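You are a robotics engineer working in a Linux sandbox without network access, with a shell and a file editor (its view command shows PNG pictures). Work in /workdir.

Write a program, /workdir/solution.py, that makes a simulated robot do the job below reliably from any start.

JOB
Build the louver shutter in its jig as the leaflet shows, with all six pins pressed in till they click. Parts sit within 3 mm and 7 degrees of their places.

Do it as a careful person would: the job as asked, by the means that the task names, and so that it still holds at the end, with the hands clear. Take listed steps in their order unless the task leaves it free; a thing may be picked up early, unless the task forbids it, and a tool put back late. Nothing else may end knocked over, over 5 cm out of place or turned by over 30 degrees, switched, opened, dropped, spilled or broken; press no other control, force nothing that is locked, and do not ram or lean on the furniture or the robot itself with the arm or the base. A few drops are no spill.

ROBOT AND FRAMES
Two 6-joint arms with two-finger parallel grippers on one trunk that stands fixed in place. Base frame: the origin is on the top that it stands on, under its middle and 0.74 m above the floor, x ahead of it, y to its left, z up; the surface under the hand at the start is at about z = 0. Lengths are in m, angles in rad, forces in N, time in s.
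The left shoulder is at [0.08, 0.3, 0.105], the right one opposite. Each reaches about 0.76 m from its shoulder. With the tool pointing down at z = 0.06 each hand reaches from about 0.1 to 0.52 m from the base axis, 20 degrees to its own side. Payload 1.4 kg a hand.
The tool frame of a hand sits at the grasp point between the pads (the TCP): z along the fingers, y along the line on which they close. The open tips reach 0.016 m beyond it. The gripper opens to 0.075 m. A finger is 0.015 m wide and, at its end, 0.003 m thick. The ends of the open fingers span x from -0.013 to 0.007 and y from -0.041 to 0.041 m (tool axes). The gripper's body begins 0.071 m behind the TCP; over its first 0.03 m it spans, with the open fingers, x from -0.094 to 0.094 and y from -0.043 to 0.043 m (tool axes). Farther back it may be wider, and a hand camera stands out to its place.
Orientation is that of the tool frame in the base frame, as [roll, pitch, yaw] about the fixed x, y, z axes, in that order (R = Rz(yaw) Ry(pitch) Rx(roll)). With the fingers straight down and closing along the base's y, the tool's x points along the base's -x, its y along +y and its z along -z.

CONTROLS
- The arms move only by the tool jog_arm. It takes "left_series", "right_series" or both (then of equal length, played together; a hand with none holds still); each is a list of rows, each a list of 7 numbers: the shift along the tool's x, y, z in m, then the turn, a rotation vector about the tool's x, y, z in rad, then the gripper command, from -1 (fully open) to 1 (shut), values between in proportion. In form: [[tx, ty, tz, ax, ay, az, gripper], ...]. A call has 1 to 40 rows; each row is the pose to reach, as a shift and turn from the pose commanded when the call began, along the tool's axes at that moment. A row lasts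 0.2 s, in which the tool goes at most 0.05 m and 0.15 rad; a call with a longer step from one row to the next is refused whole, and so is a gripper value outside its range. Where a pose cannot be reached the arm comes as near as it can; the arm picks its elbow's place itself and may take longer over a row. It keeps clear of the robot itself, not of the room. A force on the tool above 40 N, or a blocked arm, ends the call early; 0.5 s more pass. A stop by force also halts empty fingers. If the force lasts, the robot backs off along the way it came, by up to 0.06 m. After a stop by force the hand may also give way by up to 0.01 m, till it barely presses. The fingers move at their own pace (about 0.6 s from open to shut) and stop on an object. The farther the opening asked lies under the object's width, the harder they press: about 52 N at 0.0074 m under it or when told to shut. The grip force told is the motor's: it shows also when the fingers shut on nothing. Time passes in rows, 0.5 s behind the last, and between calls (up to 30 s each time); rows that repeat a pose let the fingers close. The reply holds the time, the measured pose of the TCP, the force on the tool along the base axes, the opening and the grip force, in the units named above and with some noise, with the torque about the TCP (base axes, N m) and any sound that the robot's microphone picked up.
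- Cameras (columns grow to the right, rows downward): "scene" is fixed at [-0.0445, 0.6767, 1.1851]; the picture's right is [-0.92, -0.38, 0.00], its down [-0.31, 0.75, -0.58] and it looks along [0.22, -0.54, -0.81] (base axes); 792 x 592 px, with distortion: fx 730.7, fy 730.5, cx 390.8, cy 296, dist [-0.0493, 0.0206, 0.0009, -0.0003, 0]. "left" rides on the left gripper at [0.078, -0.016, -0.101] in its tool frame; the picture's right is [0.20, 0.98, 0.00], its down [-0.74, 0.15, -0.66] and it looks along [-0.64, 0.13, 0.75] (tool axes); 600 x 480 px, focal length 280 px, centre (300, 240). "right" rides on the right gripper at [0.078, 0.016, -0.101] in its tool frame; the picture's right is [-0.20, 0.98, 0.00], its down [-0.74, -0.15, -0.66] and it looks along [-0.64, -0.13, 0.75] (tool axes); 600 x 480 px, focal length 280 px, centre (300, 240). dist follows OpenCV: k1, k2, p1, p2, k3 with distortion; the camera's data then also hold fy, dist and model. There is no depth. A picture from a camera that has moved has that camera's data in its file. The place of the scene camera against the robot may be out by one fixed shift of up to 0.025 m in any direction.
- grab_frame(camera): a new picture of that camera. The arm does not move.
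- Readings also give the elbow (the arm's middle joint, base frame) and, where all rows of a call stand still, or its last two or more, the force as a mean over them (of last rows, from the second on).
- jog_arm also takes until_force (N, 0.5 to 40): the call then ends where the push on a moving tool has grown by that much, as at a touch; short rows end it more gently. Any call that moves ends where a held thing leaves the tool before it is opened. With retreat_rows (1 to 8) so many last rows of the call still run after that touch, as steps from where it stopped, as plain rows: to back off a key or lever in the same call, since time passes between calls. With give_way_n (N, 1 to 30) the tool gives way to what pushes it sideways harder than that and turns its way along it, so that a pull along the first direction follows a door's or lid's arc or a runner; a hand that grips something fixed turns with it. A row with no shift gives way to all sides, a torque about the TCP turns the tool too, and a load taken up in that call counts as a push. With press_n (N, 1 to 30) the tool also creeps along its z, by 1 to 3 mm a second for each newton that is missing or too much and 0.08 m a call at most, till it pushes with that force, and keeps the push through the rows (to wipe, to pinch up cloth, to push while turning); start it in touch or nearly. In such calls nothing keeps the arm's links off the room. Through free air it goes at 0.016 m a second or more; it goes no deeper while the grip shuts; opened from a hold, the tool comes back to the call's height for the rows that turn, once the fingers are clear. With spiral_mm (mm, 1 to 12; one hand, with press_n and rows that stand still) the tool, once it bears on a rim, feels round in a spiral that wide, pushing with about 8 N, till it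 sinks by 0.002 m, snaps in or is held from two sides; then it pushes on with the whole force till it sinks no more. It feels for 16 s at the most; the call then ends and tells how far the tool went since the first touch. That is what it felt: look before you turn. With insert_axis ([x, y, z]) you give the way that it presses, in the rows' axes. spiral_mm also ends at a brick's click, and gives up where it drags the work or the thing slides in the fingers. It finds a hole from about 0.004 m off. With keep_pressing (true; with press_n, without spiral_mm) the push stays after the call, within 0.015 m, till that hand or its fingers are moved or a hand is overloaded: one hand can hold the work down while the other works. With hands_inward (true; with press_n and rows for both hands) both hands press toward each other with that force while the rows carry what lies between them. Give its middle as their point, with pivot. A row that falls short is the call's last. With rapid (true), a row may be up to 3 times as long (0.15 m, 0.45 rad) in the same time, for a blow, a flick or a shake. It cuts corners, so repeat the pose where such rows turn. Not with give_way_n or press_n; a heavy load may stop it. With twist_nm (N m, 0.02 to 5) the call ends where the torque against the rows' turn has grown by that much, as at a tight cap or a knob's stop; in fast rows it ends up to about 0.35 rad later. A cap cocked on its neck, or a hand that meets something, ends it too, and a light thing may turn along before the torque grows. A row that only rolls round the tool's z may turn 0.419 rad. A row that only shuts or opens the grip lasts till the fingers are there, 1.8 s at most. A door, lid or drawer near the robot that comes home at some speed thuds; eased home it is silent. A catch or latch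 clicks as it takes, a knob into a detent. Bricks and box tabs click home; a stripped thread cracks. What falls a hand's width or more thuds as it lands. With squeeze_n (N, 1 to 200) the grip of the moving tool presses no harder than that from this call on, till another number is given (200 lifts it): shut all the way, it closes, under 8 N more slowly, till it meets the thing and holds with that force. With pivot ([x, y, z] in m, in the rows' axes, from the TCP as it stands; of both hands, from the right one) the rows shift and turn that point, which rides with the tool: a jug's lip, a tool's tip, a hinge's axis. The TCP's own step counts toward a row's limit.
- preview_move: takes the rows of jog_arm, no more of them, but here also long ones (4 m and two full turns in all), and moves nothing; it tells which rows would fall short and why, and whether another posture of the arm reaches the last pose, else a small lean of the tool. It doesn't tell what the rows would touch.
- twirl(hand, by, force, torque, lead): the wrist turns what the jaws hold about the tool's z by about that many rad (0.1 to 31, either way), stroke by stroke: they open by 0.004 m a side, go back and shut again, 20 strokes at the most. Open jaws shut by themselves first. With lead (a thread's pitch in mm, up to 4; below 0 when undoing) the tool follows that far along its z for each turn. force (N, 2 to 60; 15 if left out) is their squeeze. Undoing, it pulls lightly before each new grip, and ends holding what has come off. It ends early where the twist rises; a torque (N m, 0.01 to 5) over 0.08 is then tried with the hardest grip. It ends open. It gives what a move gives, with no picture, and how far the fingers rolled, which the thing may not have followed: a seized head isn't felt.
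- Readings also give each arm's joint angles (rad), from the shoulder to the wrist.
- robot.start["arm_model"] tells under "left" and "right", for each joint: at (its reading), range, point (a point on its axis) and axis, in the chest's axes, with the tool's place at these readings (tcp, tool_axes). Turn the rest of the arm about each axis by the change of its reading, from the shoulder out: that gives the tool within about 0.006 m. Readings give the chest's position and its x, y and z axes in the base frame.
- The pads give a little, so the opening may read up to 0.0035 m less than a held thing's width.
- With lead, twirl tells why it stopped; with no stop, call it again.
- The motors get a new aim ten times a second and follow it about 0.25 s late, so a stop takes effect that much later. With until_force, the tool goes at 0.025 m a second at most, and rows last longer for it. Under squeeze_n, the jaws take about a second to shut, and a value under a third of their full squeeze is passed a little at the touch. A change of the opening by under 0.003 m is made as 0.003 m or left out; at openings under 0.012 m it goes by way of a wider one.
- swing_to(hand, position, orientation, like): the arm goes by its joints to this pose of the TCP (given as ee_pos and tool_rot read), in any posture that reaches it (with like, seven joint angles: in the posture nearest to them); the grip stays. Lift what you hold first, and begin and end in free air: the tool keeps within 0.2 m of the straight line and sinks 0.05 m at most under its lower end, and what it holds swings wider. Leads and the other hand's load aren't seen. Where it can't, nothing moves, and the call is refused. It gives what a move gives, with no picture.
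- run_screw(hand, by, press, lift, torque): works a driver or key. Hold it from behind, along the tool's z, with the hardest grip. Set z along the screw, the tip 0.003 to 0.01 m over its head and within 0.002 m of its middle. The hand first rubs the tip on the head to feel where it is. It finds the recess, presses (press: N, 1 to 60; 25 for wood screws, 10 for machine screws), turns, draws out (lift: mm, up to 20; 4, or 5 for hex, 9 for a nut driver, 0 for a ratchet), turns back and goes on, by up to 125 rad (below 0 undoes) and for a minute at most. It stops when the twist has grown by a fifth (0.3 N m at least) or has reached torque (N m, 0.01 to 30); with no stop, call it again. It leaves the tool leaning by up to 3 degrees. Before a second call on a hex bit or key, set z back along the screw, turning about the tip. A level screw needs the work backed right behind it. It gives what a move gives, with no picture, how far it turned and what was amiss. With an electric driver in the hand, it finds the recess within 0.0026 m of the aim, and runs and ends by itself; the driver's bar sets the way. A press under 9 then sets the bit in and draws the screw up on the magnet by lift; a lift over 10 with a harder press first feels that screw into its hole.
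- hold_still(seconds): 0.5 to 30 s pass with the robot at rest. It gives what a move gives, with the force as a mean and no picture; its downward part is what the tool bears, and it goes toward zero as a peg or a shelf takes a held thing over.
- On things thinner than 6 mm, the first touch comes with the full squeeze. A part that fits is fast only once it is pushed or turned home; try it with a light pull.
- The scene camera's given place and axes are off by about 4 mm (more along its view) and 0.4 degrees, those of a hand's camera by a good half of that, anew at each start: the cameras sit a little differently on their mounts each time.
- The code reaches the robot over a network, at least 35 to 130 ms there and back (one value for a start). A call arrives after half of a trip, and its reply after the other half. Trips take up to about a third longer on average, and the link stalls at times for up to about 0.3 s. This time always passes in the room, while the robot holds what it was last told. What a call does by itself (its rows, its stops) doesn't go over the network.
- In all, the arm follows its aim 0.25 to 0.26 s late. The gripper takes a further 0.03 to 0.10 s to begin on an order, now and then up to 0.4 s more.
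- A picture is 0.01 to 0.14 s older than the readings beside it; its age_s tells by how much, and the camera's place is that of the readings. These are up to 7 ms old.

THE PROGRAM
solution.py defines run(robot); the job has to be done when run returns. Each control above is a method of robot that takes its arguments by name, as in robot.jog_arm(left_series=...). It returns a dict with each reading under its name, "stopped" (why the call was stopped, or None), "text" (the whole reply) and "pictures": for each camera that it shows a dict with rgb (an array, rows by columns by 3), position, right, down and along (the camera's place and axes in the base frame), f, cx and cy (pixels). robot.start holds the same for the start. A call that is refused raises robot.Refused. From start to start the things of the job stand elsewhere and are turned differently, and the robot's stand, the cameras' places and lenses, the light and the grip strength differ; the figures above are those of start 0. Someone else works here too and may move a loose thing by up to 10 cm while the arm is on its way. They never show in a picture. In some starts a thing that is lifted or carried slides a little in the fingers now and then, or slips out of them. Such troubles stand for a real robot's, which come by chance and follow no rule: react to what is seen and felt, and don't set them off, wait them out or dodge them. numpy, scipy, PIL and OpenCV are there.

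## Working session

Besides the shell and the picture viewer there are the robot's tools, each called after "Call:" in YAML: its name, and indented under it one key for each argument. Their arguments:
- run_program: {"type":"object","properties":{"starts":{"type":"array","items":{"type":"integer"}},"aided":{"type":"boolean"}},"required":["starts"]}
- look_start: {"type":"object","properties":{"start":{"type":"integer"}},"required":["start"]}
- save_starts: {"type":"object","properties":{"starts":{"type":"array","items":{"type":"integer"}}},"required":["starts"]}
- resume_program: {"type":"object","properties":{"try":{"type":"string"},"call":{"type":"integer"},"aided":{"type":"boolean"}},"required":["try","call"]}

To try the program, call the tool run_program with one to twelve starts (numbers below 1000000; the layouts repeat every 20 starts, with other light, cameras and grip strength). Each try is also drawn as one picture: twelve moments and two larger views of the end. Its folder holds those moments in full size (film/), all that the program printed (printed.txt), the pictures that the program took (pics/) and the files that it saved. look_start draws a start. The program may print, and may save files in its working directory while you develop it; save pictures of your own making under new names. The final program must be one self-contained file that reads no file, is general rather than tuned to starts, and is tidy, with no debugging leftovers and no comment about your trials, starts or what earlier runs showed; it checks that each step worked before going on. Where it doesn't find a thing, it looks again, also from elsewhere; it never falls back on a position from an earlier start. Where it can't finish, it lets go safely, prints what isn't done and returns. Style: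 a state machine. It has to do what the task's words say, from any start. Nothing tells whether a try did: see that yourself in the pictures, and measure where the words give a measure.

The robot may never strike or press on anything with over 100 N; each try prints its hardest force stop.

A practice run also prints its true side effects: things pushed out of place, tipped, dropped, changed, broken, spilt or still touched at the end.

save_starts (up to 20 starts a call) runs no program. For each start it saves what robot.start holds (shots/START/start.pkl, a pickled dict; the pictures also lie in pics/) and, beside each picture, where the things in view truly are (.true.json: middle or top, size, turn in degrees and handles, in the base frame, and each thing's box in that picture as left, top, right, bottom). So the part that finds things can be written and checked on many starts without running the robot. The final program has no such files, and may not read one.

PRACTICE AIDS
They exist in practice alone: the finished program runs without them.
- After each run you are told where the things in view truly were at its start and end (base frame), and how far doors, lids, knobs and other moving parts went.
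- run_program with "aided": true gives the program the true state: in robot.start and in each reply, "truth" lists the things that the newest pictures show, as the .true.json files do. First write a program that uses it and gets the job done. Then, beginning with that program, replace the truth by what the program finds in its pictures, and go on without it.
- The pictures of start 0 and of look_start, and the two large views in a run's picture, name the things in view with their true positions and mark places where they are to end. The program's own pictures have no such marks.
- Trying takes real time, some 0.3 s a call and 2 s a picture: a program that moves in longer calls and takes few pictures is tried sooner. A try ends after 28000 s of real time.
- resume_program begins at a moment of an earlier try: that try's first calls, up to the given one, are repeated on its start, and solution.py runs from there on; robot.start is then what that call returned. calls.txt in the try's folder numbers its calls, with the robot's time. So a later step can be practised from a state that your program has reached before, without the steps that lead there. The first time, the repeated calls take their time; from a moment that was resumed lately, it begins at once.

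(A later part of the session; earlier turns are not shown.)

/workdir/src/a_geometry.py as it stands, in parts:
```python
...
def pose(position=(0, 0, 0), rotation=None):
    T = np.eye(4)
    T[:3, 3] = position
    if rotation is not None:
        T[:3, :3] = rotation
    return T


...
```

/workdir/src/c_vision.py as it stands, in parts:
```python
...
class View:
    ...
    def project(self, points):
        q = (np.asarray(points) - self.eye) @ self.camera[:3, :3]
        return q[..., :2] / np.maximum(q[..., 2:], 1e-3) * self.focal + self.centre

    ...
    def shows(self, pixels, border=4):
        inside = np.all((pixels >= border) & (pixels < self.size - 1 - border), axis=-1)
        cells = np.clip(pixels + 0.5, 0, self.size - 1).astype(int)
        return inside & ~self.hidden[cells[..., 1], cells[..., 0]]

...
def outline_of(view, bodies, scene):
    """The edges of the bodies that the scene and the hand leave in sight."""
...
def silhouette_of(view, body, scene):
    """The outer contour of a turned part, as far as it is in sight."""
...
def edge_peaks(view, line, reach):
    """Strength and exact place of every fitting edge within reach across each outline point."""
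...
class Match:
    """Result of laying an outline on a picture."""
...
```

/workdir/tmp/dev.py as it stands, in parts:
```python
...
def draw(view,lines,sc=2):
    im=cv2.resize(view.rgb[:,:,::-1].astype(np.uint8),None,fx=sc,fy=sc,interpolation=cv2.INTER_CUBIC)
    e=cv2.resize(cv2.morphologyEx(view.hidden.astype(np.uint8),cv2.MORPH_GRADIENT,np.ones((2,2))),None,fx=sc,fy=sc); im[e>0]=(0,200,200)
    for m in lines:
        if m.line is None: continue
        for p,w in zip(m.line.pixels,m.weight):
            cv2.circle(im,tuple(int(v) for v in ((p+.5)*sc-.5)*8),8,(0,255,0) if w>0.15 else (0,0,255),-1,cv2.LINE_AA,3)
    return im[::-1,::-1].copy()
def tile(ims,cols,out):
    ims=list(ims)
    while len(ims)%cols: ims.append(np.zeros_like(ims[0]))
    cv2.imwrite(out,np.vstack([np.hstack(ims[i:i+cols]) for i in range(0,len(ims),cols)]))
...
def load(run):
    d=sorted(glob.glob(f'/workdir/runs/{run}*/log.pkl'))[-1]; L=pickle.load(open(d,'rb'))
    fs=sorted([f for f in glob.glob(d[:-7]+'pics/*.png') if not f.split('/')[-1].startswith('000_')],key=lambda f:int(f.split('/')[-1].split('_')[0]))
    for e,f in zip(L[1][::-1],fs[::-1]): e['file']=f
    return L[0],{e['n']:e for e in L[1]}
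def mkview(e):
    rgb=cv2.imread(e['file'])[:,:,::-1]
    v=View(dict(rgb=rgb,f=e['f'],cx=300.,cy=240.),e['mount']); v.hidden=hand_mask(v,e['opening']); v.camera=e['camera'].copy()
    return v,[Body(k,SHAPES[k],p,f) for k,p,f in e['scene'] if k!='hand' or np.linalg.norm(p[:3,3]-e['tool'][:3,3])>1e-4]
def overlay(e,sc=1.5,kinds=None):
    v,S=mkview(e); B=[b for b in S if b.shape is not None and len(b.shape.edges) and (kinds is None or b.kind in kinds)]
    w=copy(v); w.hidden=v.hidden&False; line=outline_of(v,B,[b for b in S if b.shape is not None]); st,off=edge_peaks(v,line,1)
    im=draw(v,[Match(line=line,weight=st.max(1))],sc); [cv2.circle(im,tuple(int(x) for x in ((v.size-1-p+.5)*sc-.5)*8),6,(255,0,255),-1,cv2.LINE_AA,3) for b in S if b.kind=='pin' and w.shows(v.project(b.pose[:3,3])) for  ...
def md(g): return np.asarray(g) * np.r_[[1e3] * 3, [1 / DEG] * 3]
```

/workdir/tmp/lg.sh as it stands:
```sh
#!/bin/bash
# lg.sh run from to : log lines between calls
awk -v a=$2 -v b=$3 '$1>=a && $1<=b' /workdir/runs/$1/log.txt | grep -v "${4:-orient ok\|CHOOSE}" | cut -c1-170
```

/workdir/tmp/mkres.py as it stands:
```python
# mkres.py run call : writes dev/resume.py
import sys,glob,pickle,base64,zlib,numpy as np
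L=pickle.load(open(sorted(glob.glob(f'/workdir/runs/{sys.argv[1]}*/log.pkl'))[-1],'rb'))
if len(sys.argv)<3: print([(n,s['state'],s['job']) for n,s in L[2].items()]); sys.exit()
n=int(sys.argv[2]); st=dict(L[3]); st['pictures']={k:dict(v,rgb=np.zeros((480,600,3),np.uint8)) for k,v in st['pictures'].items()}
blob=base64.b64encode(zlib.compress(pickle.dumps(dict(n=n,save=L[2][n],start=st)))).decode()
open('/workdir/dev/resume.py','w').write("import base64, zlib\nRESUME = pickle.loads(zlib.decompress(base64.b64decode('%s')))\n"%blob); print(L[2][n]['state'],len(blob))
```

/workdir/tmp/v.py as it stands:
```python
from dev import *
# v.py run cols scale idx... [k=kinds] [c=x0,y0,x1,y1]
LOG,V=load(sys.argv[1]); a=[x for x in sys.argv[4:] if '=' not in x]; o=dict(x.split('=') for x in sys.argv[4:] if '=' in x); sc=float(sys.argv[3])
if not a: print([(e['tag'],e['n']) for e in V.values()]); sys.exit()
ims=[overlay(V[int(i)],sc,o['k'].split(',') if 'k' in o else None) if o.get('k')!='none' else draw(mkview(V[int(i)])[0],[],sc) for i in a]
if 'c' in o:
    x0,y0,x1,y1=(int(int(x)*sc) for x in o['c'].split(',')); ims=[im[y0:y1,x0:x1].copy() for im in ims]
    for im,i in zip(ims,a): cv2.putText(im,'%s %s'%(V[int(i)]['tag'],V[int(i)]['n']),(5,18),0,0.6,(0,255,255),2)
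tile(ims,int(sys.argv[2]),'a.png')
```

```bash
cd /workdir; tmp/lg.sh 022_start1 60 900 "orient ok\| miss \|CHOOSE\|ROUTE\|JUDGE\|CHECK" | cut -c1-130
```

```text
62       strip at [-85.2 -0.3 44.5] ok 132 0.96 121 / 132 0.96 122 [-1.7 -0.1 0.3 -0.1 -0.2 0.0]
62   OFF strip 1 [-0.1 1.7 0.3 -0.2 0.1 0.0] [1.9 0.6]
62 FETCH t=116 cpu=16 strip 2 
62   plan left sides 1.00 [211.0 0.0 27.4] [-0.00 -0.48 -0.88]
64       strip at [210.8 1.2 27.4] ok 91 0.76 58 / 92 0.77 61 [-0.2 1.2 0.0 0.1 -0.1 0.0]
66       strip at [211.2 1.5 27.8] ok 94 0.82 66 / 96 0.83 69 [0.4 0.3 0.4 0.0 -0.1 -0.0]
70       strip held ok 64 0.70 34 / 64 0.70 34 [-0.9 -0.1 1.1 -0.0 -0.1 -0.1]
70 FIT t=130 cpu=16 strip 2 
72       strip held ok 73 0.82 53 / 76 0.84 57 [-0.0 -0.1 -0.2 -0.0 0.2 -0.1]
74       strip held ok 82 0.91 69 / 81 0.90 69 [0.1 -0.1 -0.3 -0.0 -0.0 0.0]
78       strip at [84.7 -0.0 44.8] ok 116 0.97 101 / 115 0.97 105 [0.7 0.4 0.6 0.0 -1.1 -0.1]
78   OFF strip 2 [0.4 -0.7 0.6 -1.1 -0.0 -0.1] [1.0 1.0]
78 SEARCH t=147 cpu=17 pin 1 
81   FOUND pin [-32.1 -465.4 7.3] [11 -88 12] doubt 0.0
81 SEARCH t=156 cpu=18 pin 1 
83   FOUND pin [214.3 -232.1 19.6] [112 -30 109] doubt 0.0
83   FOUND pin [98.4 -460.9 7.2] [89 -53 90] doubt 0.6
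83   FOUND pin [106.6 -442.2 19.5] [58 -76 58] doubt 1.0
83 SEARCH t=162 cpu=19 pin 1 
85   FOUND pin [229.0 -420.9 19.3] [-55 -73 -58] doubt 0.0
85   FOUND pin [31.4 -480.5 7.4] [-18 -89 -18] doubt 1.7
85 SEARCH t=165 cpu=19 pin 1 
87 SEARCH t=170 cpu=20 pin 1 
89 SEARCH t=175 cpu=20 pin 1 
91 SEARCH t=179 cpu=21 pin 1 
93 SEARCH t=185 cpu=22 pin 1 
95 FETCH t=192 cpu=23 pin 1 
95   plan right shank 0.69 [229.0 -420.9 19.3] [0.12 -0.43 -0.89]
97       pin at [229.3 -421.4 19.3] ok 62 1.00 60 / 62 1.00 61 [0.2 -0.5 0.0 -1.5 -0.4 -0.6]
102       pin at [229.5 -421.3 19.2] ok 55 0.89 50 / 56 0.90 50 [0.3 0.0 -0.1 -0.9 -0.2 0.3]
106       pin held ok 55 0.98 54 / 54 0.98 53 [-0.6 -0.0 -0.9 -0.0 0.2 -0.0]
106 PUT_DOWN t=215 cpu=24 pin 1 
111 RECOVER t=230 cpu=24 pin 1 the part has to be taken anew
113 FETCH t=232 cpu=24 pin 1 
113   plan right shank 0.45 [192.6 -107.1 31.3] [0.29 0.17 -0.94]
115       pin at [192.6 -107.1 31.3] FAILED 14 0.22 -35 / 15 0.23 -32 [0.0 0.0 0.0 0.0 0.0 0.0]
115       pin at [192.6 -107.1 31.3] FAILED 18 0.30 -32 [0.0 0.0 0.0 0.0 0.0 0.0]
115 RECOVER t=234 cpu=24 pin 1 a pin is not where it was
118 SEARCH t=237 cpu=24 pin 1 
120   FOUND pin [189.8 -99.1 19.3] [12 -88 12] doubt 1.7
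120 SEARCH t=239 cpu=25 pin 1 
122 SEARCH t=242 cpu=25 pin 1 
124   FOUND pin [202.1 -231.2 29.7] [-115 -23 -115] doubt 0.7
124 SEARCH t=245 cpu=26 pin 1 
126 FETCH t=249 cpu=27 pin 1 
126   plan right shank -0.00 [106.6 -442.2 19.5] [0.00 0.00 -1.00]
128       pin at [107.3 -442.9 19.7] ok 61 1.00 51 / 61 1.00 53 [0.7 -0.7 0.2 -1.1 0.4 -6.5]
130       pin at [107.2 -442.9 19.8] ok 56 0.86 42 / 60 0.91 49 [-0.1 0.1 0.1 -1.2 0.5 0.5]
134       pin held ok 50 0.93 43 / 50 0.94 45 [0.5 0.1 -0.9 0.0 1.1 0.0]
134 HAND_OVER t=265 cpu=28 pin 1 
134   plan end 0.09 [-12.4 -112.0 98.5] [0.56 -0.60 -0.58]
136       pin held ok 44 0.81 35 / 43 0.81 35 [0.1 0.0 -0.0 -0.0 0.2 0.0]
138       pin at [-12.8 -111.6 98.6] ok 38 1.00 36 / 40 0.98 38 [1.0 1.3 -0.7 0.1 -0.0 -0.0]
140       pin at [-13.1 -111.4 98.3] ok 39 0.89 31 / 38 0.86 29 [0.2 0.4 -0.2 0.1 -0.0 -0.0]
146 FIT t=296 cpu=28 pin 1 
148       pin held ok 35 0.81 19 / 27 0.77 18 [-1.0 -0.3 1.8 0.0 -0.8 -0.0]
151       pin held ok 34 0.79 20 / 34 0.85 27 [0.1 -0.1 0.1 0.0 0.0 -0.0]
151       strip at [-85.6 -1.1 44.5] ok 120 1.00 123 / 121 1.00 123 [-0.4 -0.6 0.1 0.0 -0.0 0.1]
154    TEXT ['heard: snap']
157 FETCH t=323 cpu=29 pin 2 
157   plan right shank 0.22 [-32.1 -465.4 7.3] [0.14 0.04 -0.99]
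160       pin at [-32.2 -464.9 7.4] ok 59 0.97 53 / 59 0.97 53 [-0.0 0.4 0.1 -0.1 0.7 0.1]
163       pin at [-32.2 -465.0 7.5] ok 63 0.98 59 / 65 1.00 60 [-0.1 -0.1 0.1 -0.5 1.5 -1.1]
167 RECOVER t=345 cpu=29 pin 2 the fingers do not have the pin as planned
170 FETCH t=348 cpu=29 pin 2 
170   plan right shank -0.00 [31.4 -480.5 7.4] [0.01 -0.01 -1.00]
172       pin at [32.8 -480.1 7.3] ok 59 0.97 55 / 59 0.97 55 [1.4 0.4 -0.1 1.4 2.0 -5.3]
174       pin at [32.7 -479.9 7.3] ok 56 0.85 40 / 57 0.86 42 [-0.1 0.2 -0.0 0.2 0.7 0.4]
178       pin held ok 54 1.00 51 / 52 0.98 49 [1.0 0.1 -0.5 0.0 1.1 0.0]
178 HAND_OVER t=362 cpu=30 pin 2 
178   plan end 0.37 [-30.9 -47.4 113.5] [0.61 -0.43 -0.67]
180       pin held ok 47 0.87 33 / 46 0.85 34 [0.2 0.0 -0.2 0.0 0.1 0.0]
182       pin at [-29.6 -45.8 114.9] ok 42 1.00 40 / 42 0.98 41 [0.4 -1.2 -1.3 -0.2 -0.1 0.0]
184       pin at [-28.9 -45.0 115.0] ok 41 0.91 30 / 41 0.87 29 [0.9 -0.4 0.0 -0.0 -0.1 0.0]
190 FIT t=394 cpu=31 pin 2 
192       pin held ok 30 0.73 10 / 28 0.65 8 [-0.1 0.1 -0.0 -0.1 0.3 0.0]
194       pin held ok 25 0.60 3 / 28 0.67 4 [-0.0 0.0 0.0 -0.1 0.1 0.0]
194       strip at [84.7 0.3 44.6] ok 144 0.95 134 / 144 0.95 133 [-0.6 -0.5 -0.2 -0.0 0.1 -0.0]
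197    TEXT ['heard: snap']
200 FETCH t=421 cpu=31 pin 3 
200   plan right head 0.00 [98.4 -460.9 7.2] [0.00 -0.01 -1.00]
203       pin at [98.4 -460.9 7.2] FAILED 5 0.10 -39 / 2 0.05 -37 [0.0 0.0 0.0 0.0 0.0 0.0]
203       pin at [98.4 -460.9 7.2] FAILED 8 0.53 -3 [0.0 0.0 0.0 0.0 0.0 0.0]
203 RECOVER t=427 cpu=31 pin 3 a pin is not where it was
206 SEARCH t=430 cpu=31 pin 3 
208   FOUND pin [54.3 -316.0 31.8] [-72 -67 -72] doubt 1.0
208   FOUND pin [184.0 -457.7 7.5] [16 -88 16] doubt 0.9
208 SEARCH t=436 cpu=32 pin 3 
210   FOUND pin [52.8 -420.2 31.8] [67 -71 66] doubt 1.1
210 SEARCH t=439 cpu=33 pin 3 
212 SEARCH t=443 cpu=33 pin 3 
214 FETCH t=445 cpu=35 pin 3 
214   plan right head 0.00 [52.8 -420.2 31.8] [-0.00 0.01 -1.00]
216       pin at [52.8 -420.2 31.8] FAILED 16 0.36 -18 / 17 0.39 -14 [0.0 0.0 0.0 0.0 0.0 0.0]
216       pin at [52.8 -420.2 31.8] FAILED 23 0.45 -9 [0.0 0.0 0.0 0.0 0.0 0.0]
216 RECOVER t=450 cpu=35 pin 3 a pin is not where it was
219 SEARCH t=454 cpu=35 pin 3 
221 SEARCH t=456 cpu=35 pin 3 
223 SEARCH t=459 cpu=36 pin 3 
225   FOUND pin [52.1 -419.9 31.7] [72 -67 71] doubt 1.9
225   FOUND pin [50.5 -280.6 31.8] [-77 -64 -77] doubt 1.7
225 SEARCH t=463 cpu=37 pin 3 
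227 FETCH t=466 cpu=38 pin 3 
227   plan right head 0.17 [54.3 -316.0 31.8] [0.02 0.34 -0.94]
229       pin at [53.0 -317.6 31.6] ok 23 0.66 7 / 24 0.62 3 [-1.3 -1.5 -0.2 -0.4 0.2 2.1]
232       pin at [53.0 -317.6 31.6] FAILED 15 0.43 -8 / 20 0.54 -5 [0.0 0.0 0.0 0.0 0.0 0.0]
232       pin at [53.0 -317.6 31.6] FAILED 23 0.61 2 [0.0 0.0 0.0 0.0 0.0 0.0]
233 RECOVER t=479 cpu=39 pin 3 a pin is not where it was
235 SEARCH t=480 cpu=39 pin 3 
237 SEARCH t=488 cpu=40 pin 3 
239 SEARCH t=493 cpu=40 pin 3 
241 SEARCH t=496 cpu=41 pin 3 
243 FETCH t=499 cpu=42 pin 3 
243   plan right head 0.26 [202.1 -231.2 29.7] [0.47 0.19 -0.86]
245       pin at [202.1 -231.2 29.7] FAILED 14 0.25 -28 / 16 0.29 -27 [0.0 0.0 0.0 0.0 0.0 0.0]
245       pin at [202.1 -231.2 29.7] FAILED 17 0.31 -25 [0.0 0.0 0.0 0.0 0.0 0.0]
245 RECOVER t=503 cpu=43 pin 3 a pin is not where it was
248 SEARCH t=507 cpu=43 pin 3 
250 SEARCH t=509 cpu=43 pin 3 
252 SEARCH t=513 cpu=44 pin 3 
254 SEARCH t=515 cpu=44 pin 3 
256 FETCH t=518 cpu=45 pin 3 
256   plan right shank 0.94 [214.3 -232.1 19.6] [0.27 -0.16 -0.95]
258       pin at [214.2 -232.3 19.8] ok 42 1.00 42 / 42 1.00 42 [-0.1 -0.2 0.1 0.1 0.2 0.2]
262       pin at [214.0 -232.3 19.8] ok 35 1.00 34 / 35 1.00 34 [-0.2 0.0 -0.0 -0.2 -0.2 -0.3]
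266       pin held FAILED 3 0.43 -0 / 6 0.86 5 [0.0 -0.0 0.0 0.0 -0.0 0.0]
266       pin held FAILED 6 0.86 5 [0.0 0.0 0.0 -0.0 -0.0 -0.0]
266 HAND_OVER t=539 cpu=45 pin 3 
266   plan end 0.37 [-91.5 -81.9 141.8] [-0.01 -0.95 -0.32]
268       pin held FAILED 8 1.00 6 / 8 1.00 7 [-0.0 0.0 0.0 -0.0 0.0 -0.0]
268       pin held FAILED 8 1.00 7 [0.0 0.0 0.0 0.0 -0.0 0.0]
270       pin at [-90.1 -80.0 142.7] ok 37 0.80 23 / 44 0.81 33 [-1.2 -1.8 -1.9 -0.1 0.0 0.0]
274       pin at [-90.8 -79.0 142.2] ok 45 0.80 33 / 55 0.90 43 [1.0 -0.4 -0.8 -0.2 -0.0 0.0]
280 FIT t=577 cpu=46 pin 3 
282       pin held ok 45 0.87 33 / 47 0.90 34 [0.2 -0.2 0.6 -0.0 -0.5 0.0]
285       pin held ok 45 0.87 22 / 44 0.85 26 [-0.0 -0.0 -0.1 -0.0 -0.1 0.0]
285       strip at [-85.6 -0.6 44.6] ok 71 0.81 50 / 75 0.85 61 [0.3 0.2 0.1 0.0 -0.0 -0.3]
289    TEXT ['heard: snap']
292 FETCH t=609 cpu=47 pin 4 
292   plan right head 0.17 [-32.2 -465.0 7.5] [0.27 0.07 -0.96]
295       pin at [-33.8 -468.7 7.5] ok 42 0.76 28 / 43 0.81 31 [-1.6 -3.7 0.0 0.9 -1.3 6.9]
300       pin at [-34.4 -468.9 7.5] ok 60 0.87 47 / 60 0.87 47 [-0.6 -0.2 0.0 0.3 -0.6 1.2]
304       pin held ok 53 0.79 28 / 57 0.86 39 [0.0 0.1 0.1 0.0 0.4 -0.0]
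304 HAND_OVER t=642 cpu=48 pin 4 
304   plan shank 0.09 [-68.5 -100.2 100.7] [-0.47 -0.77 -0.44]
307       pin held ok 46 0.69 20 / 49 0.72 27 [0.0 0.0 -0.1 0.0 0.0 -0.0]
309       pin at [-69.7 -100.5 100.1] ok 23 0.62 3 / 22 0.58 5 [0.2 -0.8 0.1 -0.0 -0.1 0.1]
311       pin at [-68.1 -99.7 99.5] ok 34 0.77 16 / 37 0.82 23 [-0.8 1.3 -1.1 -0.1 0.1 0.4]
317 HAND_OVER t=683 cpu=49 pin 4 
317   plan end 0.09 [-49.5 -18.4 99.3] [0.54 0.66 -0.53]
319       pin held ok 54 0.90 34 / 55 0.93 50 [0.4 -0.1 0.6 -0.0 7.0 -0.0]
321       pin at [-52.2 -22.3 99.3] ok 33 0.79 19 / 34 0.81 22 [0.5 1.0 -0.4 0.2 -0.0 -0.0]
326       pin at [-51.8 -23.1 99.3] ok 39 0.81 17 / 39 0.81 20 [0.8 0.4 -0.2 0.2 -0.0 -0.0]
332 FIT t=722 cpu=49 pin 4 
334       pin held ok 32 0.68 8 / 32 0.65 12 [-0.6 0.1 0.7 0.0 0.3 -0.0]
339       pin held ok 31 0.66 9 / 33 0.72 15 [-0.1 -0.0 0.0 0.0 -0.1 -0.0]
339       strip at [84.8 -0.7 44.5] ok 144 0.97 139 / 143 0.97 137 [0.3 -0.5 -0.1 0.0 0.0 0.0]
342    TEXT ['heard: snap']
345 FETCH t=758 cpu=50 pin 5 
345   plan right shank 0.45 [189.8 -99.1 19.3] [0.30 0.08 -0.95]
347       pin at [189.4 -99.3 19.4] ok 55 0.89 41 / 58 0.94 44 [-0.4 -0.2 0.1 -0.1 0.3 -0.4]
349       pin at [189.2 -99.2 19.5] ok 50 0.79 29 / 55 0.87 38 [-0.2 0.1 0.2 -0.2 0.4 -0.6]
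353       pin held ok 57 0.98 49 / 56 0.98 52 [-2.2 0.0 -2.2 -0.0 0.2 -0.0]
353 HAND_OVER t=772 cpu=51 pin 5 
353   plan end 0.82 [-38.4 -14.0 100.9] [0.76 -0.40 -0.51]
355       pin held ok 44 0.76 29 / 46 0.79 31 [0.0 0.1 -0.1 0.0 0.1 0.0]
357       pin at [-38.6 -14.8 100.4] ok 43 0.83 30 / 49 0.88 35 [1.2 -1.1 -0.3 -0.1 -0.2 0.0]
360       pin at [-39.1 -14.4 99.9] ok 44 0.75 26 / 53 0.85 35 [0.6 -0.5 -0.2 -0.0 -0.1 0.0]
366 FIT t=804 cpu=51 pin 5 
368       pin held ok 50 0.89 31 / 48 0.87 32 [-0.0 -0.1 0.5 -0.1 -0.8 0.0]
371       pin held ok 40 0.71 13 / 37 0.70 18 [0.1 -0.1 0.1 -0.1 -0.2 0.0]
371       strip at [-85.1 0.7 44.6] ok 114 0.89 90 / 119 0.92 98 [0.1 0.8 0.0 0.0 -0.0 0.0]
374    TEXT ['heard: snap']
377 FETCH t=830 cpu=52 pin 6 
377   plan right head 0.30 [50.5 -280.6 31.8] [-0.00 0.00 -1.00]
380       pin at [50.5 -280.6 31.8] FAILED 18 0.41 -11 / 24 0.53 1 [0.0 0.0 0.0 0.0 0.0 0.0]
380       pin at [50.5 -280.6 31.8] FAILED 27 0.61 6 [0.0 0.0 0.0 0.0 0.0 0.0]
380 RECOVER t=840 cpu=53 pin 6 a pin is not where it was
383 SEARCH t=844 cpu=53 pin 6 
385 SEARCH t=851 cpu=54 pin 6 
387   FOUND pin [59.7 -192.9 32.9] [76 -66 75] doubt 1.8
387 SEARCH t=857 cpu=54 pin 6 
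389 SEARCH t=860 cpu=55 pin 6 
391 FETCH t=864 cpu=57 pin 6 
391   plan right head 0.09 [59.7 -192.9 32.9] [-0.03 0.18 -0.98]
393       pin at [59.7 -192.9 32.9] FAILED 8 0.19 -29 / 15 0.60 3 [0.0 0.0 0.0 0.0 0.0 0.0]
393       pin at [59.7 -192.9 32.9] FAILED 12 0.50 -4 [0.0 0.0 0.0 0.0 0.0 0.0]
393 RECOVER t=868 cpu=57 pin 6 a pin is not where it was
396 SEARCH t=871 cpu=57 pin 6 
398 SEARCH t=876 cpu=57 pin 6 
400 SEARCH t=878 cpu=58 pin 6 
402 SEARCH t=882 cpu=59 pin 6 
404 FETCH t=888 cpu=60 pin 6 
404   plan right head 0.09 [52.1 -419.9 31.7] [0.00 -0.18 -0.98]
406       pin at [52.1 -419.9 31.7] FAILED 13 0.33 -17 / 16 0.39 -18 [0.0 0.0 0.0 0.0 0.0 0.0]
406       pin at [52.1 -419.9 31.7] FAILED 13 0.29 -20 [0.0 0.0 0.0 0.0 0.0 0.0]
406 RECOVER t=896 cpu=61 pin 6 a pin is not where it was
408 SEARCH t=898 cpu=61 pin 6 
410 SEARCH t=903 cpu=62 pin 6 
412 SEARCH t=907 cpu=62 pin 6 
414 SEARCH t=913 cpu=63 pin 6 
416   FOUND pin [57.8 -421.5 31.9] [67 -71 67] doubt 3.0
416 FETCH t=916 cpu=65 pin 6 
416   plan right head 0.17 [57.8 -421.5 31.9] [0.02 0.35 -0.94]
418       pin at [57.8 -421.5 31.9] FAILED 26 0.51 -5 / 26 0.50 -7 [0.0 0.0 0.0 0.0 0.0 0.0]
418       pin at [57.8 -421.5 31.9] FAILED 24 0.46 -7 [0.0 0.0 0.0 0.0 0.0 0.0]
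418 RECOVER t=926 cpu=65 pin 6 a pin is not where it was
421 SEARCH t=929 cpu=65 pin 6 
423 SEARCH t=932 cpu=66 pin 6 
425   FOUND pin [52.6 -420.1 31.8] [65 -72 65] doubt 2.9
425 SEARCH t=936 cpu=67 pin 6 
427   FOUND pin [-36.5 -274.0 19.5] [-73 -66 -74] doubt 1.7
427 SEARCH t=939 cpu=68 pin 6 
429 FETCH t=944 cpu=71 pin 6 
429   plan right head 0.17 [52.6 -420.1 31.8] [0.35 0.31 -0.89]
431       pin at [52.6 -420.1 31.8] FAILED 22 0.49 -9 / 20 0.43 -10 [0.0 0.0 0.0 0.0 0.0 0.0]
431       pin at [52.6 -420.1 31.8] FAILED 19 0.40 -9 [0.0 0.0 0.0 0.0 0.0 0.0]
431 RECOVER t=951 cpu=71 pin 6 a pin is not where it was
434 SEARCH t=955 cpu=71 pin 6 
436 SEARCH t=962 cpu=72 pin 6 
438 SEARCH t=964 cpu=73 pin 6 
440 SEARCH t=967 cpu=74 pin 6 
442 RECOVER t=970 cpu=77 pin 6 no hand gets at a pin
444 RECOVER t=975 cpu=78 pin 6 no hand gets at a pin
446 RECOVER t=978 cpu=80 pin 6 no hand gets at a pin
448 FETCH t=982 cpu=82 pin 6 
448   plan right head 0.47 [-36.5 -274.0 19.5] [-0.28 0.38 -0.88]
450       pin at [-36.5 -274.0 19.5] FAILED 10 0.71 1 / 6 0.43 -4 [0.0 0.0 0.0 0.0 0.0 0.0]
450       pin at [-36.5 -274.0 19.5] FAILED 9 0.82 7 [0.0 0.0 0.0 0.0 0.0 0.0]
450 RECOVER t=986 cpu=82 pin 6 a pin is not where it was
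453 SEARCH t=990 cpu=82 pin 6 
455 SEARCH t=993 cpu=83 pin 6 
457 SEARCH t=997 cpu=84 pin 6 
459 SEARCH t=1003 cpu=85 pin 6 
461 FETCH t=1010 cpu=87 pin 6 
461   plan right head 1.67 [184.0 -457.7 7.5] [0.20 0.42 -0.89]
463       pin at [183.7 -457.2 7.5] ok 43 0.84 25 / 45 0.88 35 [-0.2 0.4 0.0 -0.1 0.3 7.4]
467       pin at [183.7 -457.0 7.5] ok 44 0.83 26 / 47 0.89 36 [-0.1 0.2 -0.1 -0.1 0.3 2.2]
471 RECOVER t=1035 cpu=87 pin 6 the fingers do not have the pin as planned
474 FETCH t=1038 cpu=88 pin 6 
474   plan right head 1.67 [183.7 -457.0 7.5] [0.12 0.44 -0.89]
476       pin at [184.1 -456.2 7.7] ok 40 0.77 20 / 41 0.79 23 [0.4 0.8 0.2 -0.7 1.4 -4.4]
478       pin at [183.9 -456.3 7.7] ok 41 0.76 23 / 41 0.76 24 [-0.2 -0.1 -0.0 -0.4 1.0 -1.5]
482       pin held ok 28 0.70 13 / 30 0.81 15 [-0.3 0.0 -0.5 0.0 0.2 0.0]
482 HAND_OVER t=1051 cpu=89 pin 6 
482   plan shank 0.17 [-19.9 -62.3 100.9] [-0.29 -0.72 -0.64]
484       pin held ok 30 0.75 15 / 30 0.77 15 [0.1 0.0 -0.0 0.0 0.0 0.0]
486       pin at [-17.6 -62.4 99.9] FAILED 19 0.58 -1 / 19 0.58 -0 [0.0 0.0 0.0 0.0 0.0 0.0]
488       pin at [-17.6 -62.4 99.9] FAILED 18 0.40 -10 / 19 0.42 -10 [0.0 0.0 0.0 0.0 0.0 0.0]
489 RECOVER t=1069 cpu=89 pin 6 the left camera does not show the pin in the other hand
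489 GIVE_UP t=1069 cpu=89 pin 6 
489 FINISH t=1069 cpu=89 pin 6 
```

```bash
cd /workdir/tmp; export OMP_NUM_THREADS=1; python v.py 022_start1 3 1.0 81 83 85 87 208 210 k=none
```

```text
Traceback (most recent call last):
  File "/workdir/tmp/v.py", line 5, in <module>
    ims=[overlay(V[int(i)],sc,o['k'].split(',') if 'k' in o else None) if o.get('k')!='none' else draw(mkview(V[int(i)])[0],[],sc) for i in a]
                                                                                                              ~^^^^^^^^
KeyError: 81
```

View /workdir/tmp/a.png

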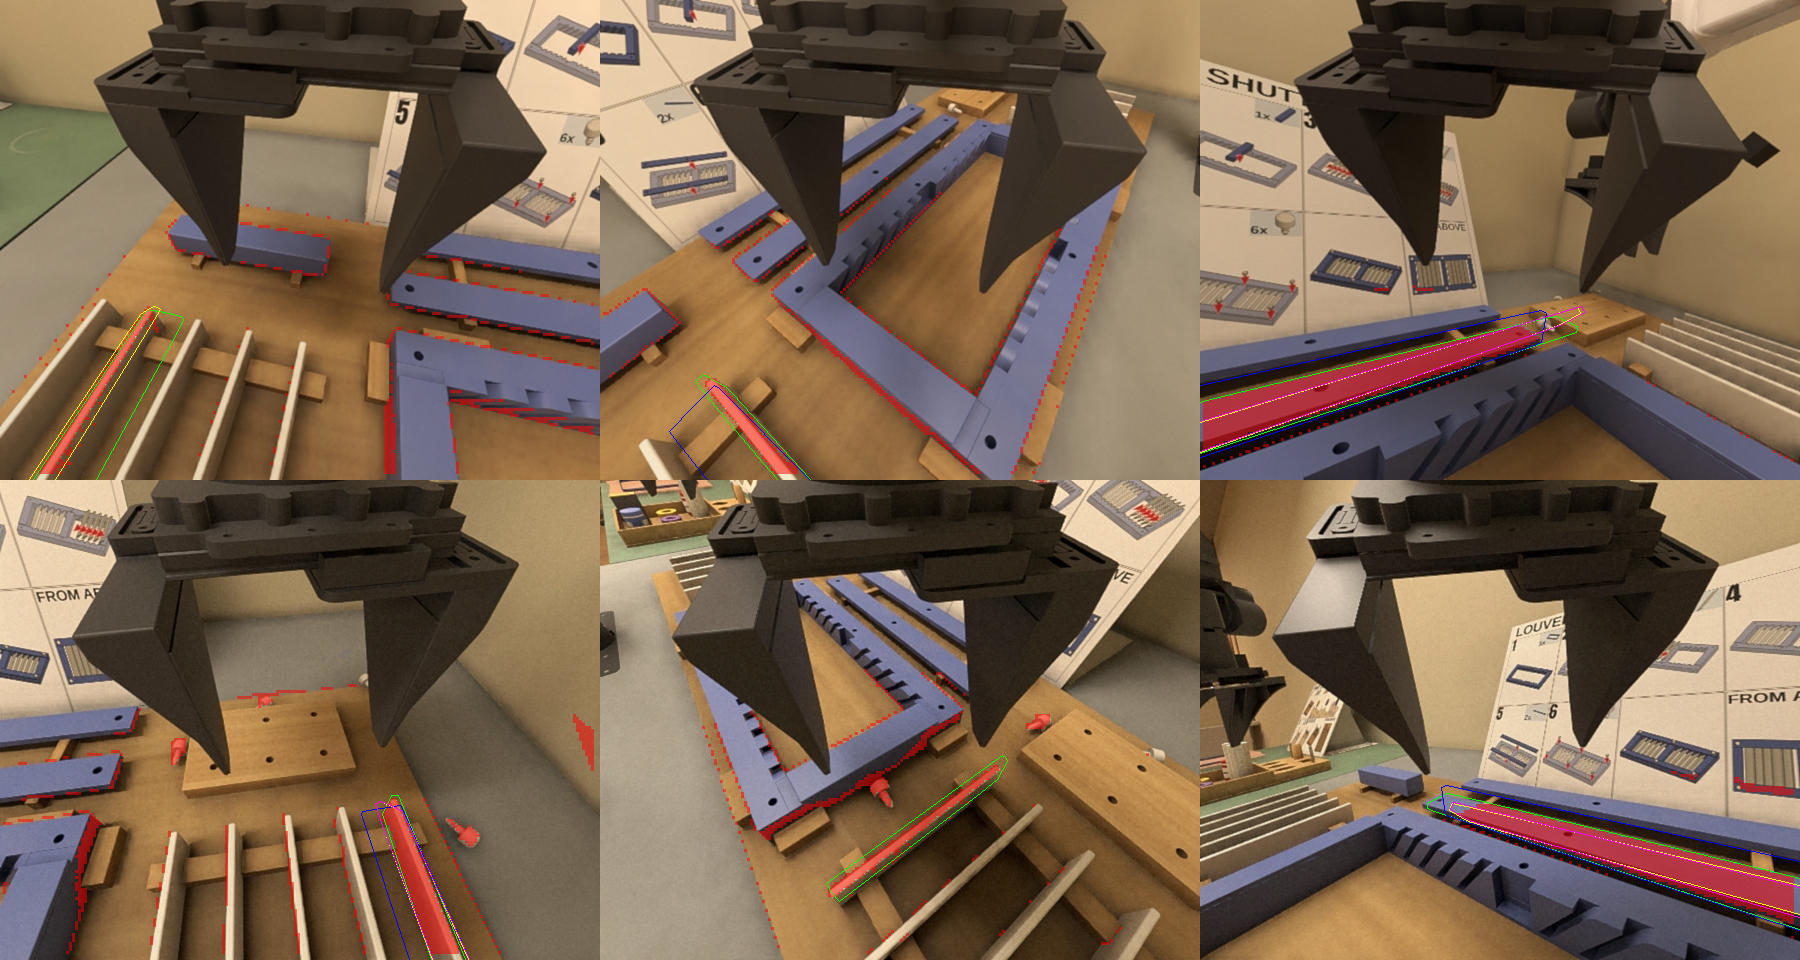

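```bash
cd /workdir/tmp; export OMP_NUM_THREADS=1; python -c "
from dev import *
L,V=load('022_start1'); print([n for n,e in V.items() if e['tag'].startswith('search')]); print(len(V), sum('file' in e for e in V.values()))
"; ls ../runs/022_start1/pics | wc -l; ls ../runs/022_start1/pics | head -8;  cat ../runs/022_start1/printed.txt | tail -5
```

```text
[57, 59, 89, 91, 117, 119]
70 70
312
000_left.json
000_left.png
000_right.json
000_right.png
000_scene.json
000_scene.png
001_left.json
001_left.png
trouble: a pin is not where it was
trouble: the fingers do not have the pin as planned
trouble: the left camera does not show the pin in the other hand
giving up: the left camera does not show the pin in the other hand
not done: pin 6
```

```bash
cd /workdir/tmp; export OMP_NUM_THREADS=1; sed -i "s#runs/{run}\*/log.pkl#runs/{run}/log.pkl#" dev.py mkres.py; sed -i "s#runs/{sys.argv\[1\]}\*/log.pkl#runs/{sys.argv[1]}/log.pkl#" mkres.py; python v.py 022_start1 3 1.0 81 83 85 87 89 208 k=pin
```

```text
Traceback (most recent call last):
  File "/workdir/tmp/v.py", line 5, in <module>
    ims=[overlay(V[int(i)],sc,o['k'].split(',') if 'k' in o else None) if o.get('k')!='none' else draw(mkview(V[int(i)])[0],[],sc) for i in a]
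         ~~~~~~~^^^^^^^^^^^^^^^^^^^^^^^^^^^^^^^^^^^^^^^^^^^^^^^^^^^^^^
  File "/workdir/tmp/dev.py", line 29, in overlay
    w=copy(v); w.hidden=v.hidden&False; line=outline_of(v,B,[b for b in S if b.shape is not None]); st,off=edge_peaks(v,line,1)
                                             ~~~~~~~~~~^^^^^^^^^^^^^^^^^^^^^^^^^^^^^^^^^^^^^^^^^^^
  File "/workdir/src/c_vision.py", line 95, in outline_of
    rows = np.concatenate([np.concatenate([apply(b.pose, b.shape.edges[:, :1]), b.shape.edges[:, 1:4] @ b.pose[:3, :3].T,
ValueError: need at least one array to concatenate
```

```bash
cd /workdir/tmp; export OMP_NUM_THREADS=1; python v.py 022_start1 3 1.0 81 83 85 87 89 208 k=strip
```

```text
Traceback (most recent call last):
  File "/workdir/tmp/v.py", line 5, in <module>
    ims=[overlay(V[int(i)],sc,o['k'].split(',') if 'k' in o else None) if o.get('k')!='none' else draw(mkview(V[int(i)])[0],[],sc) for i in a]
         ~~~~~~~^^^^^^^^^^^^^^^^^^^^^^^^^^^^^^^^^^^^^^^^^^^^^^^^^^^^^^
  File "/workdir/tmp/dev.py", line 29, in overlay
    w=copy(v); w.hidden=v.hidden&False; line=outline_of(v,B,[b for b in S if b.shape is not None]); st,off=edge_peaks(v,line,1)
                                                                                                           ~~~~~~~~~~^^^^^^^^^^
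  File "/workdir/src/c_vision.py", line 160, in edge_peaks
    colour = sum(view.sample(view.rgb, across + s * along) for s in (-1.2, 0, 1.2)) / 3
             ~~~^^^^^^^^^^^^^^^^^^^^^^^^^^^^^^^^^^^^^^^^^^^^^^^^^^^^^^^^^^^^^^^^^^^
  File "/workdir/src/c_vision.py", line 160, in <genexpr>
    colour = sum(view.sample(view.rgb, across + s * along) for s in (-1.2, 0, 1.2)) / 3
                 ~~~~~~~~~~~^^^^^^^^^^^^^^^^^^^^^^^^^^^^^^
  File "/workdir/src/c_vision.py", line 38, in sample
    return cv2.remap(image, grid[..., 0], grid[..., 1], cv2.INTER_LINEAR, borderMode=cv2.BORDER_REPLICATE)
           ~~~~~~~~~^^^^^^^^^^^^^^^^^^^^^^^^^^^^^^^^^^^^^^^^^^^^^^^^^^^^^^^^^^^^^^^^^^^^^^^^^^^^^^^^^^^^^^
cv2.error: OpenCV(4.12.0) /io/opencv/modules/imgproc/src/imgwarp.cpp:1703: error: (-215:Assertion failed) !_map1.empty() in function 'remap'
```

View /workdir/tmp/a.png

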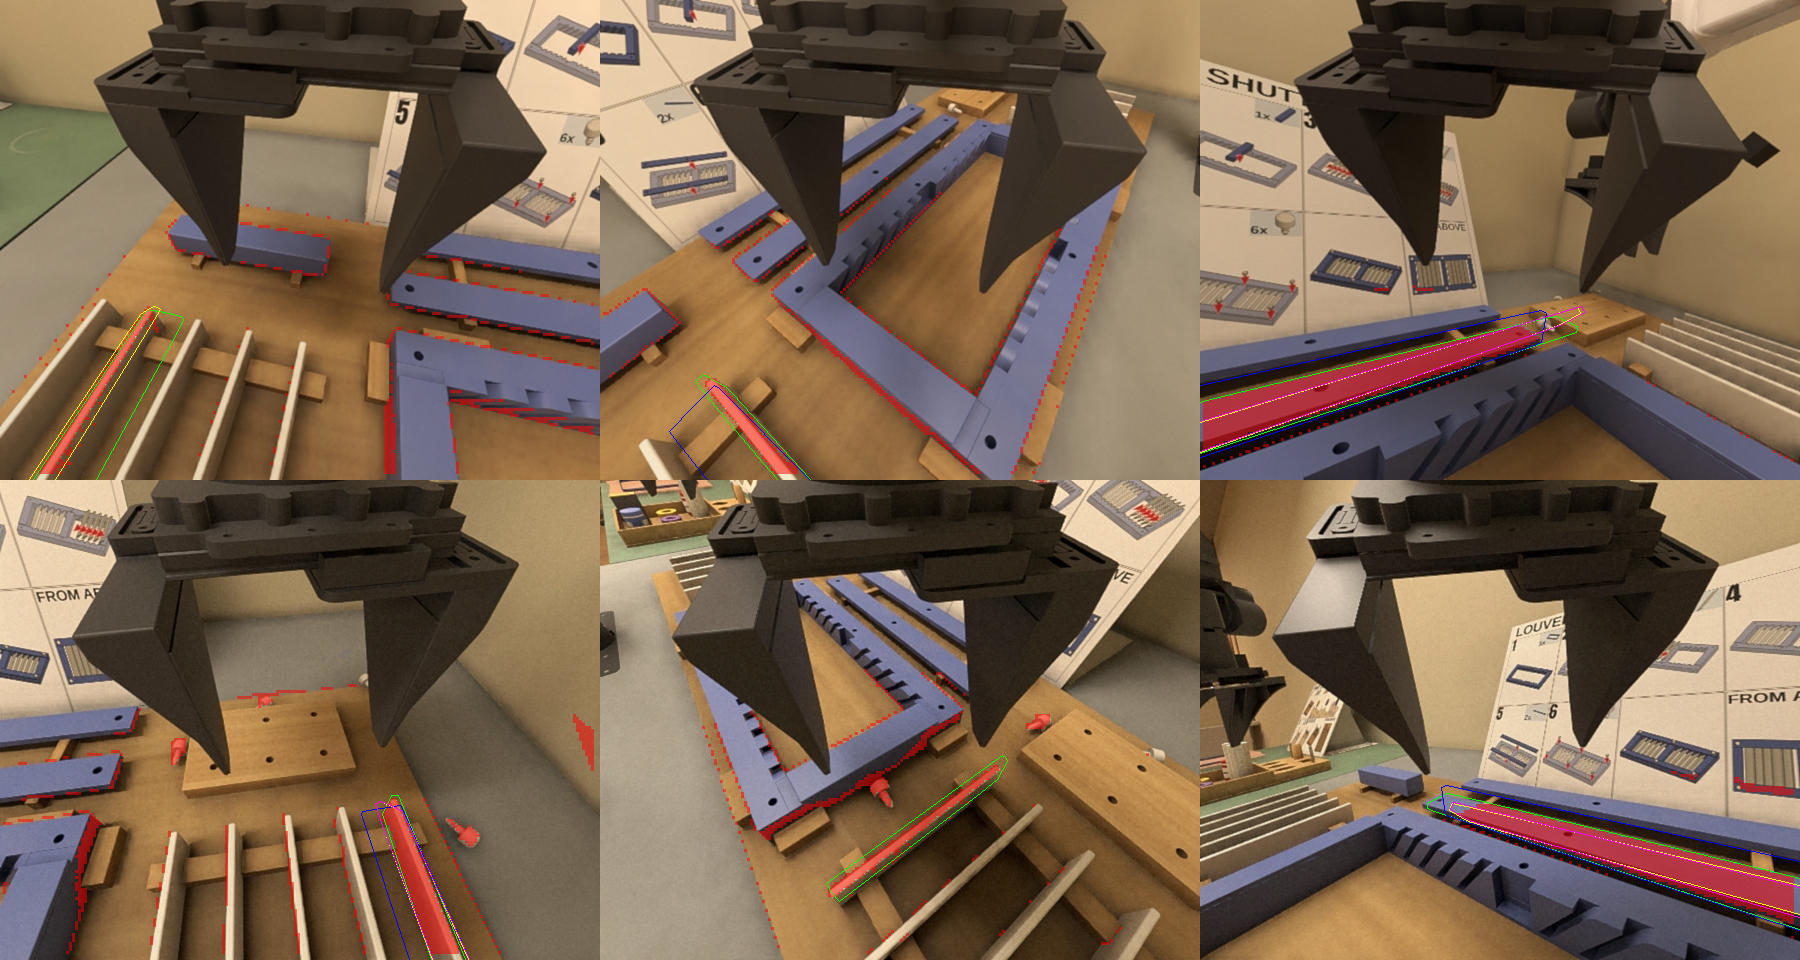

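```bash
cd /workdir/tmp; export OMP_NUM_THREADS=1; python - <<'EOF'
s=open('dev.py').read()
a=s.index('def overlay'); b=s.index('def md')
s=s[:a]+'''def overlay(e,sc=1.5,kinds=None):
    v,S=mkview(e); B=[b for b in S if len(b.shape.edges) and (kinds is None or b.kind in kinds)]
    w=copy(v); w.hidden=v.hidden&False; ms=[]
    if B:
        line=outline_of(v,B,S)
        if len(line.points): ms=[Match(line=line,weight=edge_peaks(v,line,1)[0].max(1))]
    im=draw(v,ms,sc)
    for b in S:
        if b.kind=='pin' and w.shows(v.project(b.pose[:3,3])) and (b.pose[:3,3]-v.eye)@v.camera[:3,2]>0.02:
            for p in silhouette_of(w,b,[]).pixels[::2]: cv2.circle(im,tuple(int(x) for x in ((v.size-1-p+.5)*sc-.5)*8),5,(255,0,255),-1,cv2.LINE_AA,3)
    cv2.putText(im,'%s %s'%(e['tag'],e['n']),(5,18),0,0.6,(0,255,255),2); return im
'''+s[b:]
open('dev.py','w').write(s)
EOF
rm a.png; python v.py 022_start1 3 1.0 81 83 85 87 89 208 k=pin
```

```text
(no output)
```

View /workdir/tmp/a.png

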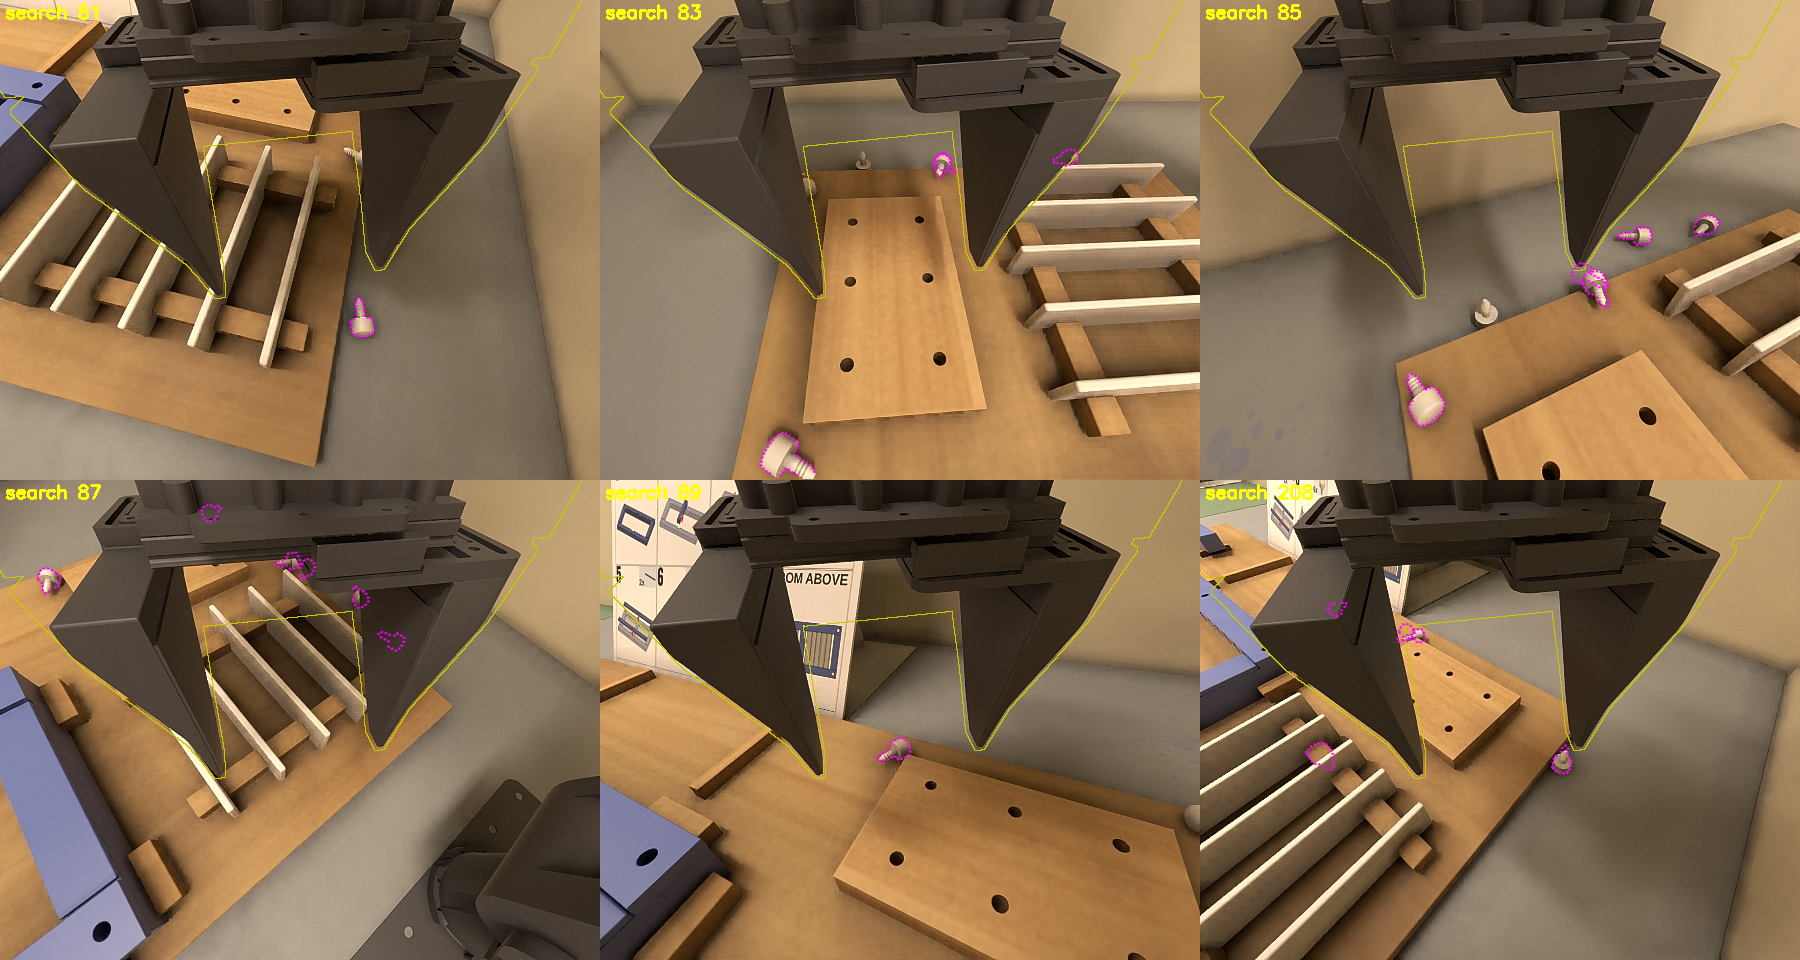

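```bash
cd /workdir/tmp; export OMP_NUM_THREADS=1; python - <<'EOF'
from dev import *
L,V=load('022_start1')
ims=[]
for n,(x,y) in ((85,(285,312)),(83,(263,160)),(208,(362,280)),(463,(300,280)),(467,(300,280)),(476,(300,280)),(85,(505,225)),(482,(300,280))):
    e=V[n]; im=cv2.imread(e['file'])[::-1,::-1]; r=40 if n<400 else 70
    ims.append(cv2.resize(im[y-r:y+r,x-r:x+r],(400,400),interpolation=cv2.INTER_CUBIC))
tile(ims,4,'a.png')
EOF
python - <<'EOF'
import json,glob
for s in range(20):
    f=glob.glob(f'/workdir/shots/{s}/pics/*scene*.true.json')
    if not f: print(s,'none'); continue
    d=json.load(open(f[0]))
    if s==0: print([x for x in (d if isinstance(d,list) else d['things']) if 'pin' in x['name']][:2])
EOF
```

```text
[{'name': 'strip pin', 'centre': [0.298, -0.28, 0.02], 'size': [0.015, 0.015, 0.026], 'yaw': -4.0, 'tilt': 90, 'foot_top_z': [0.012, 0.027], 'box': [407, 225, 419, 233]}, {'name': 'strip pin', 'centre': [0.368, -0.274, 0.02], 'size': [0.015, 0.015, 0.026], 'yaw': 157.0, 'tilt': 90, 'foot_top_z': [0.012, 0.027], 'box': [375, 215, 387, 223]}]
```

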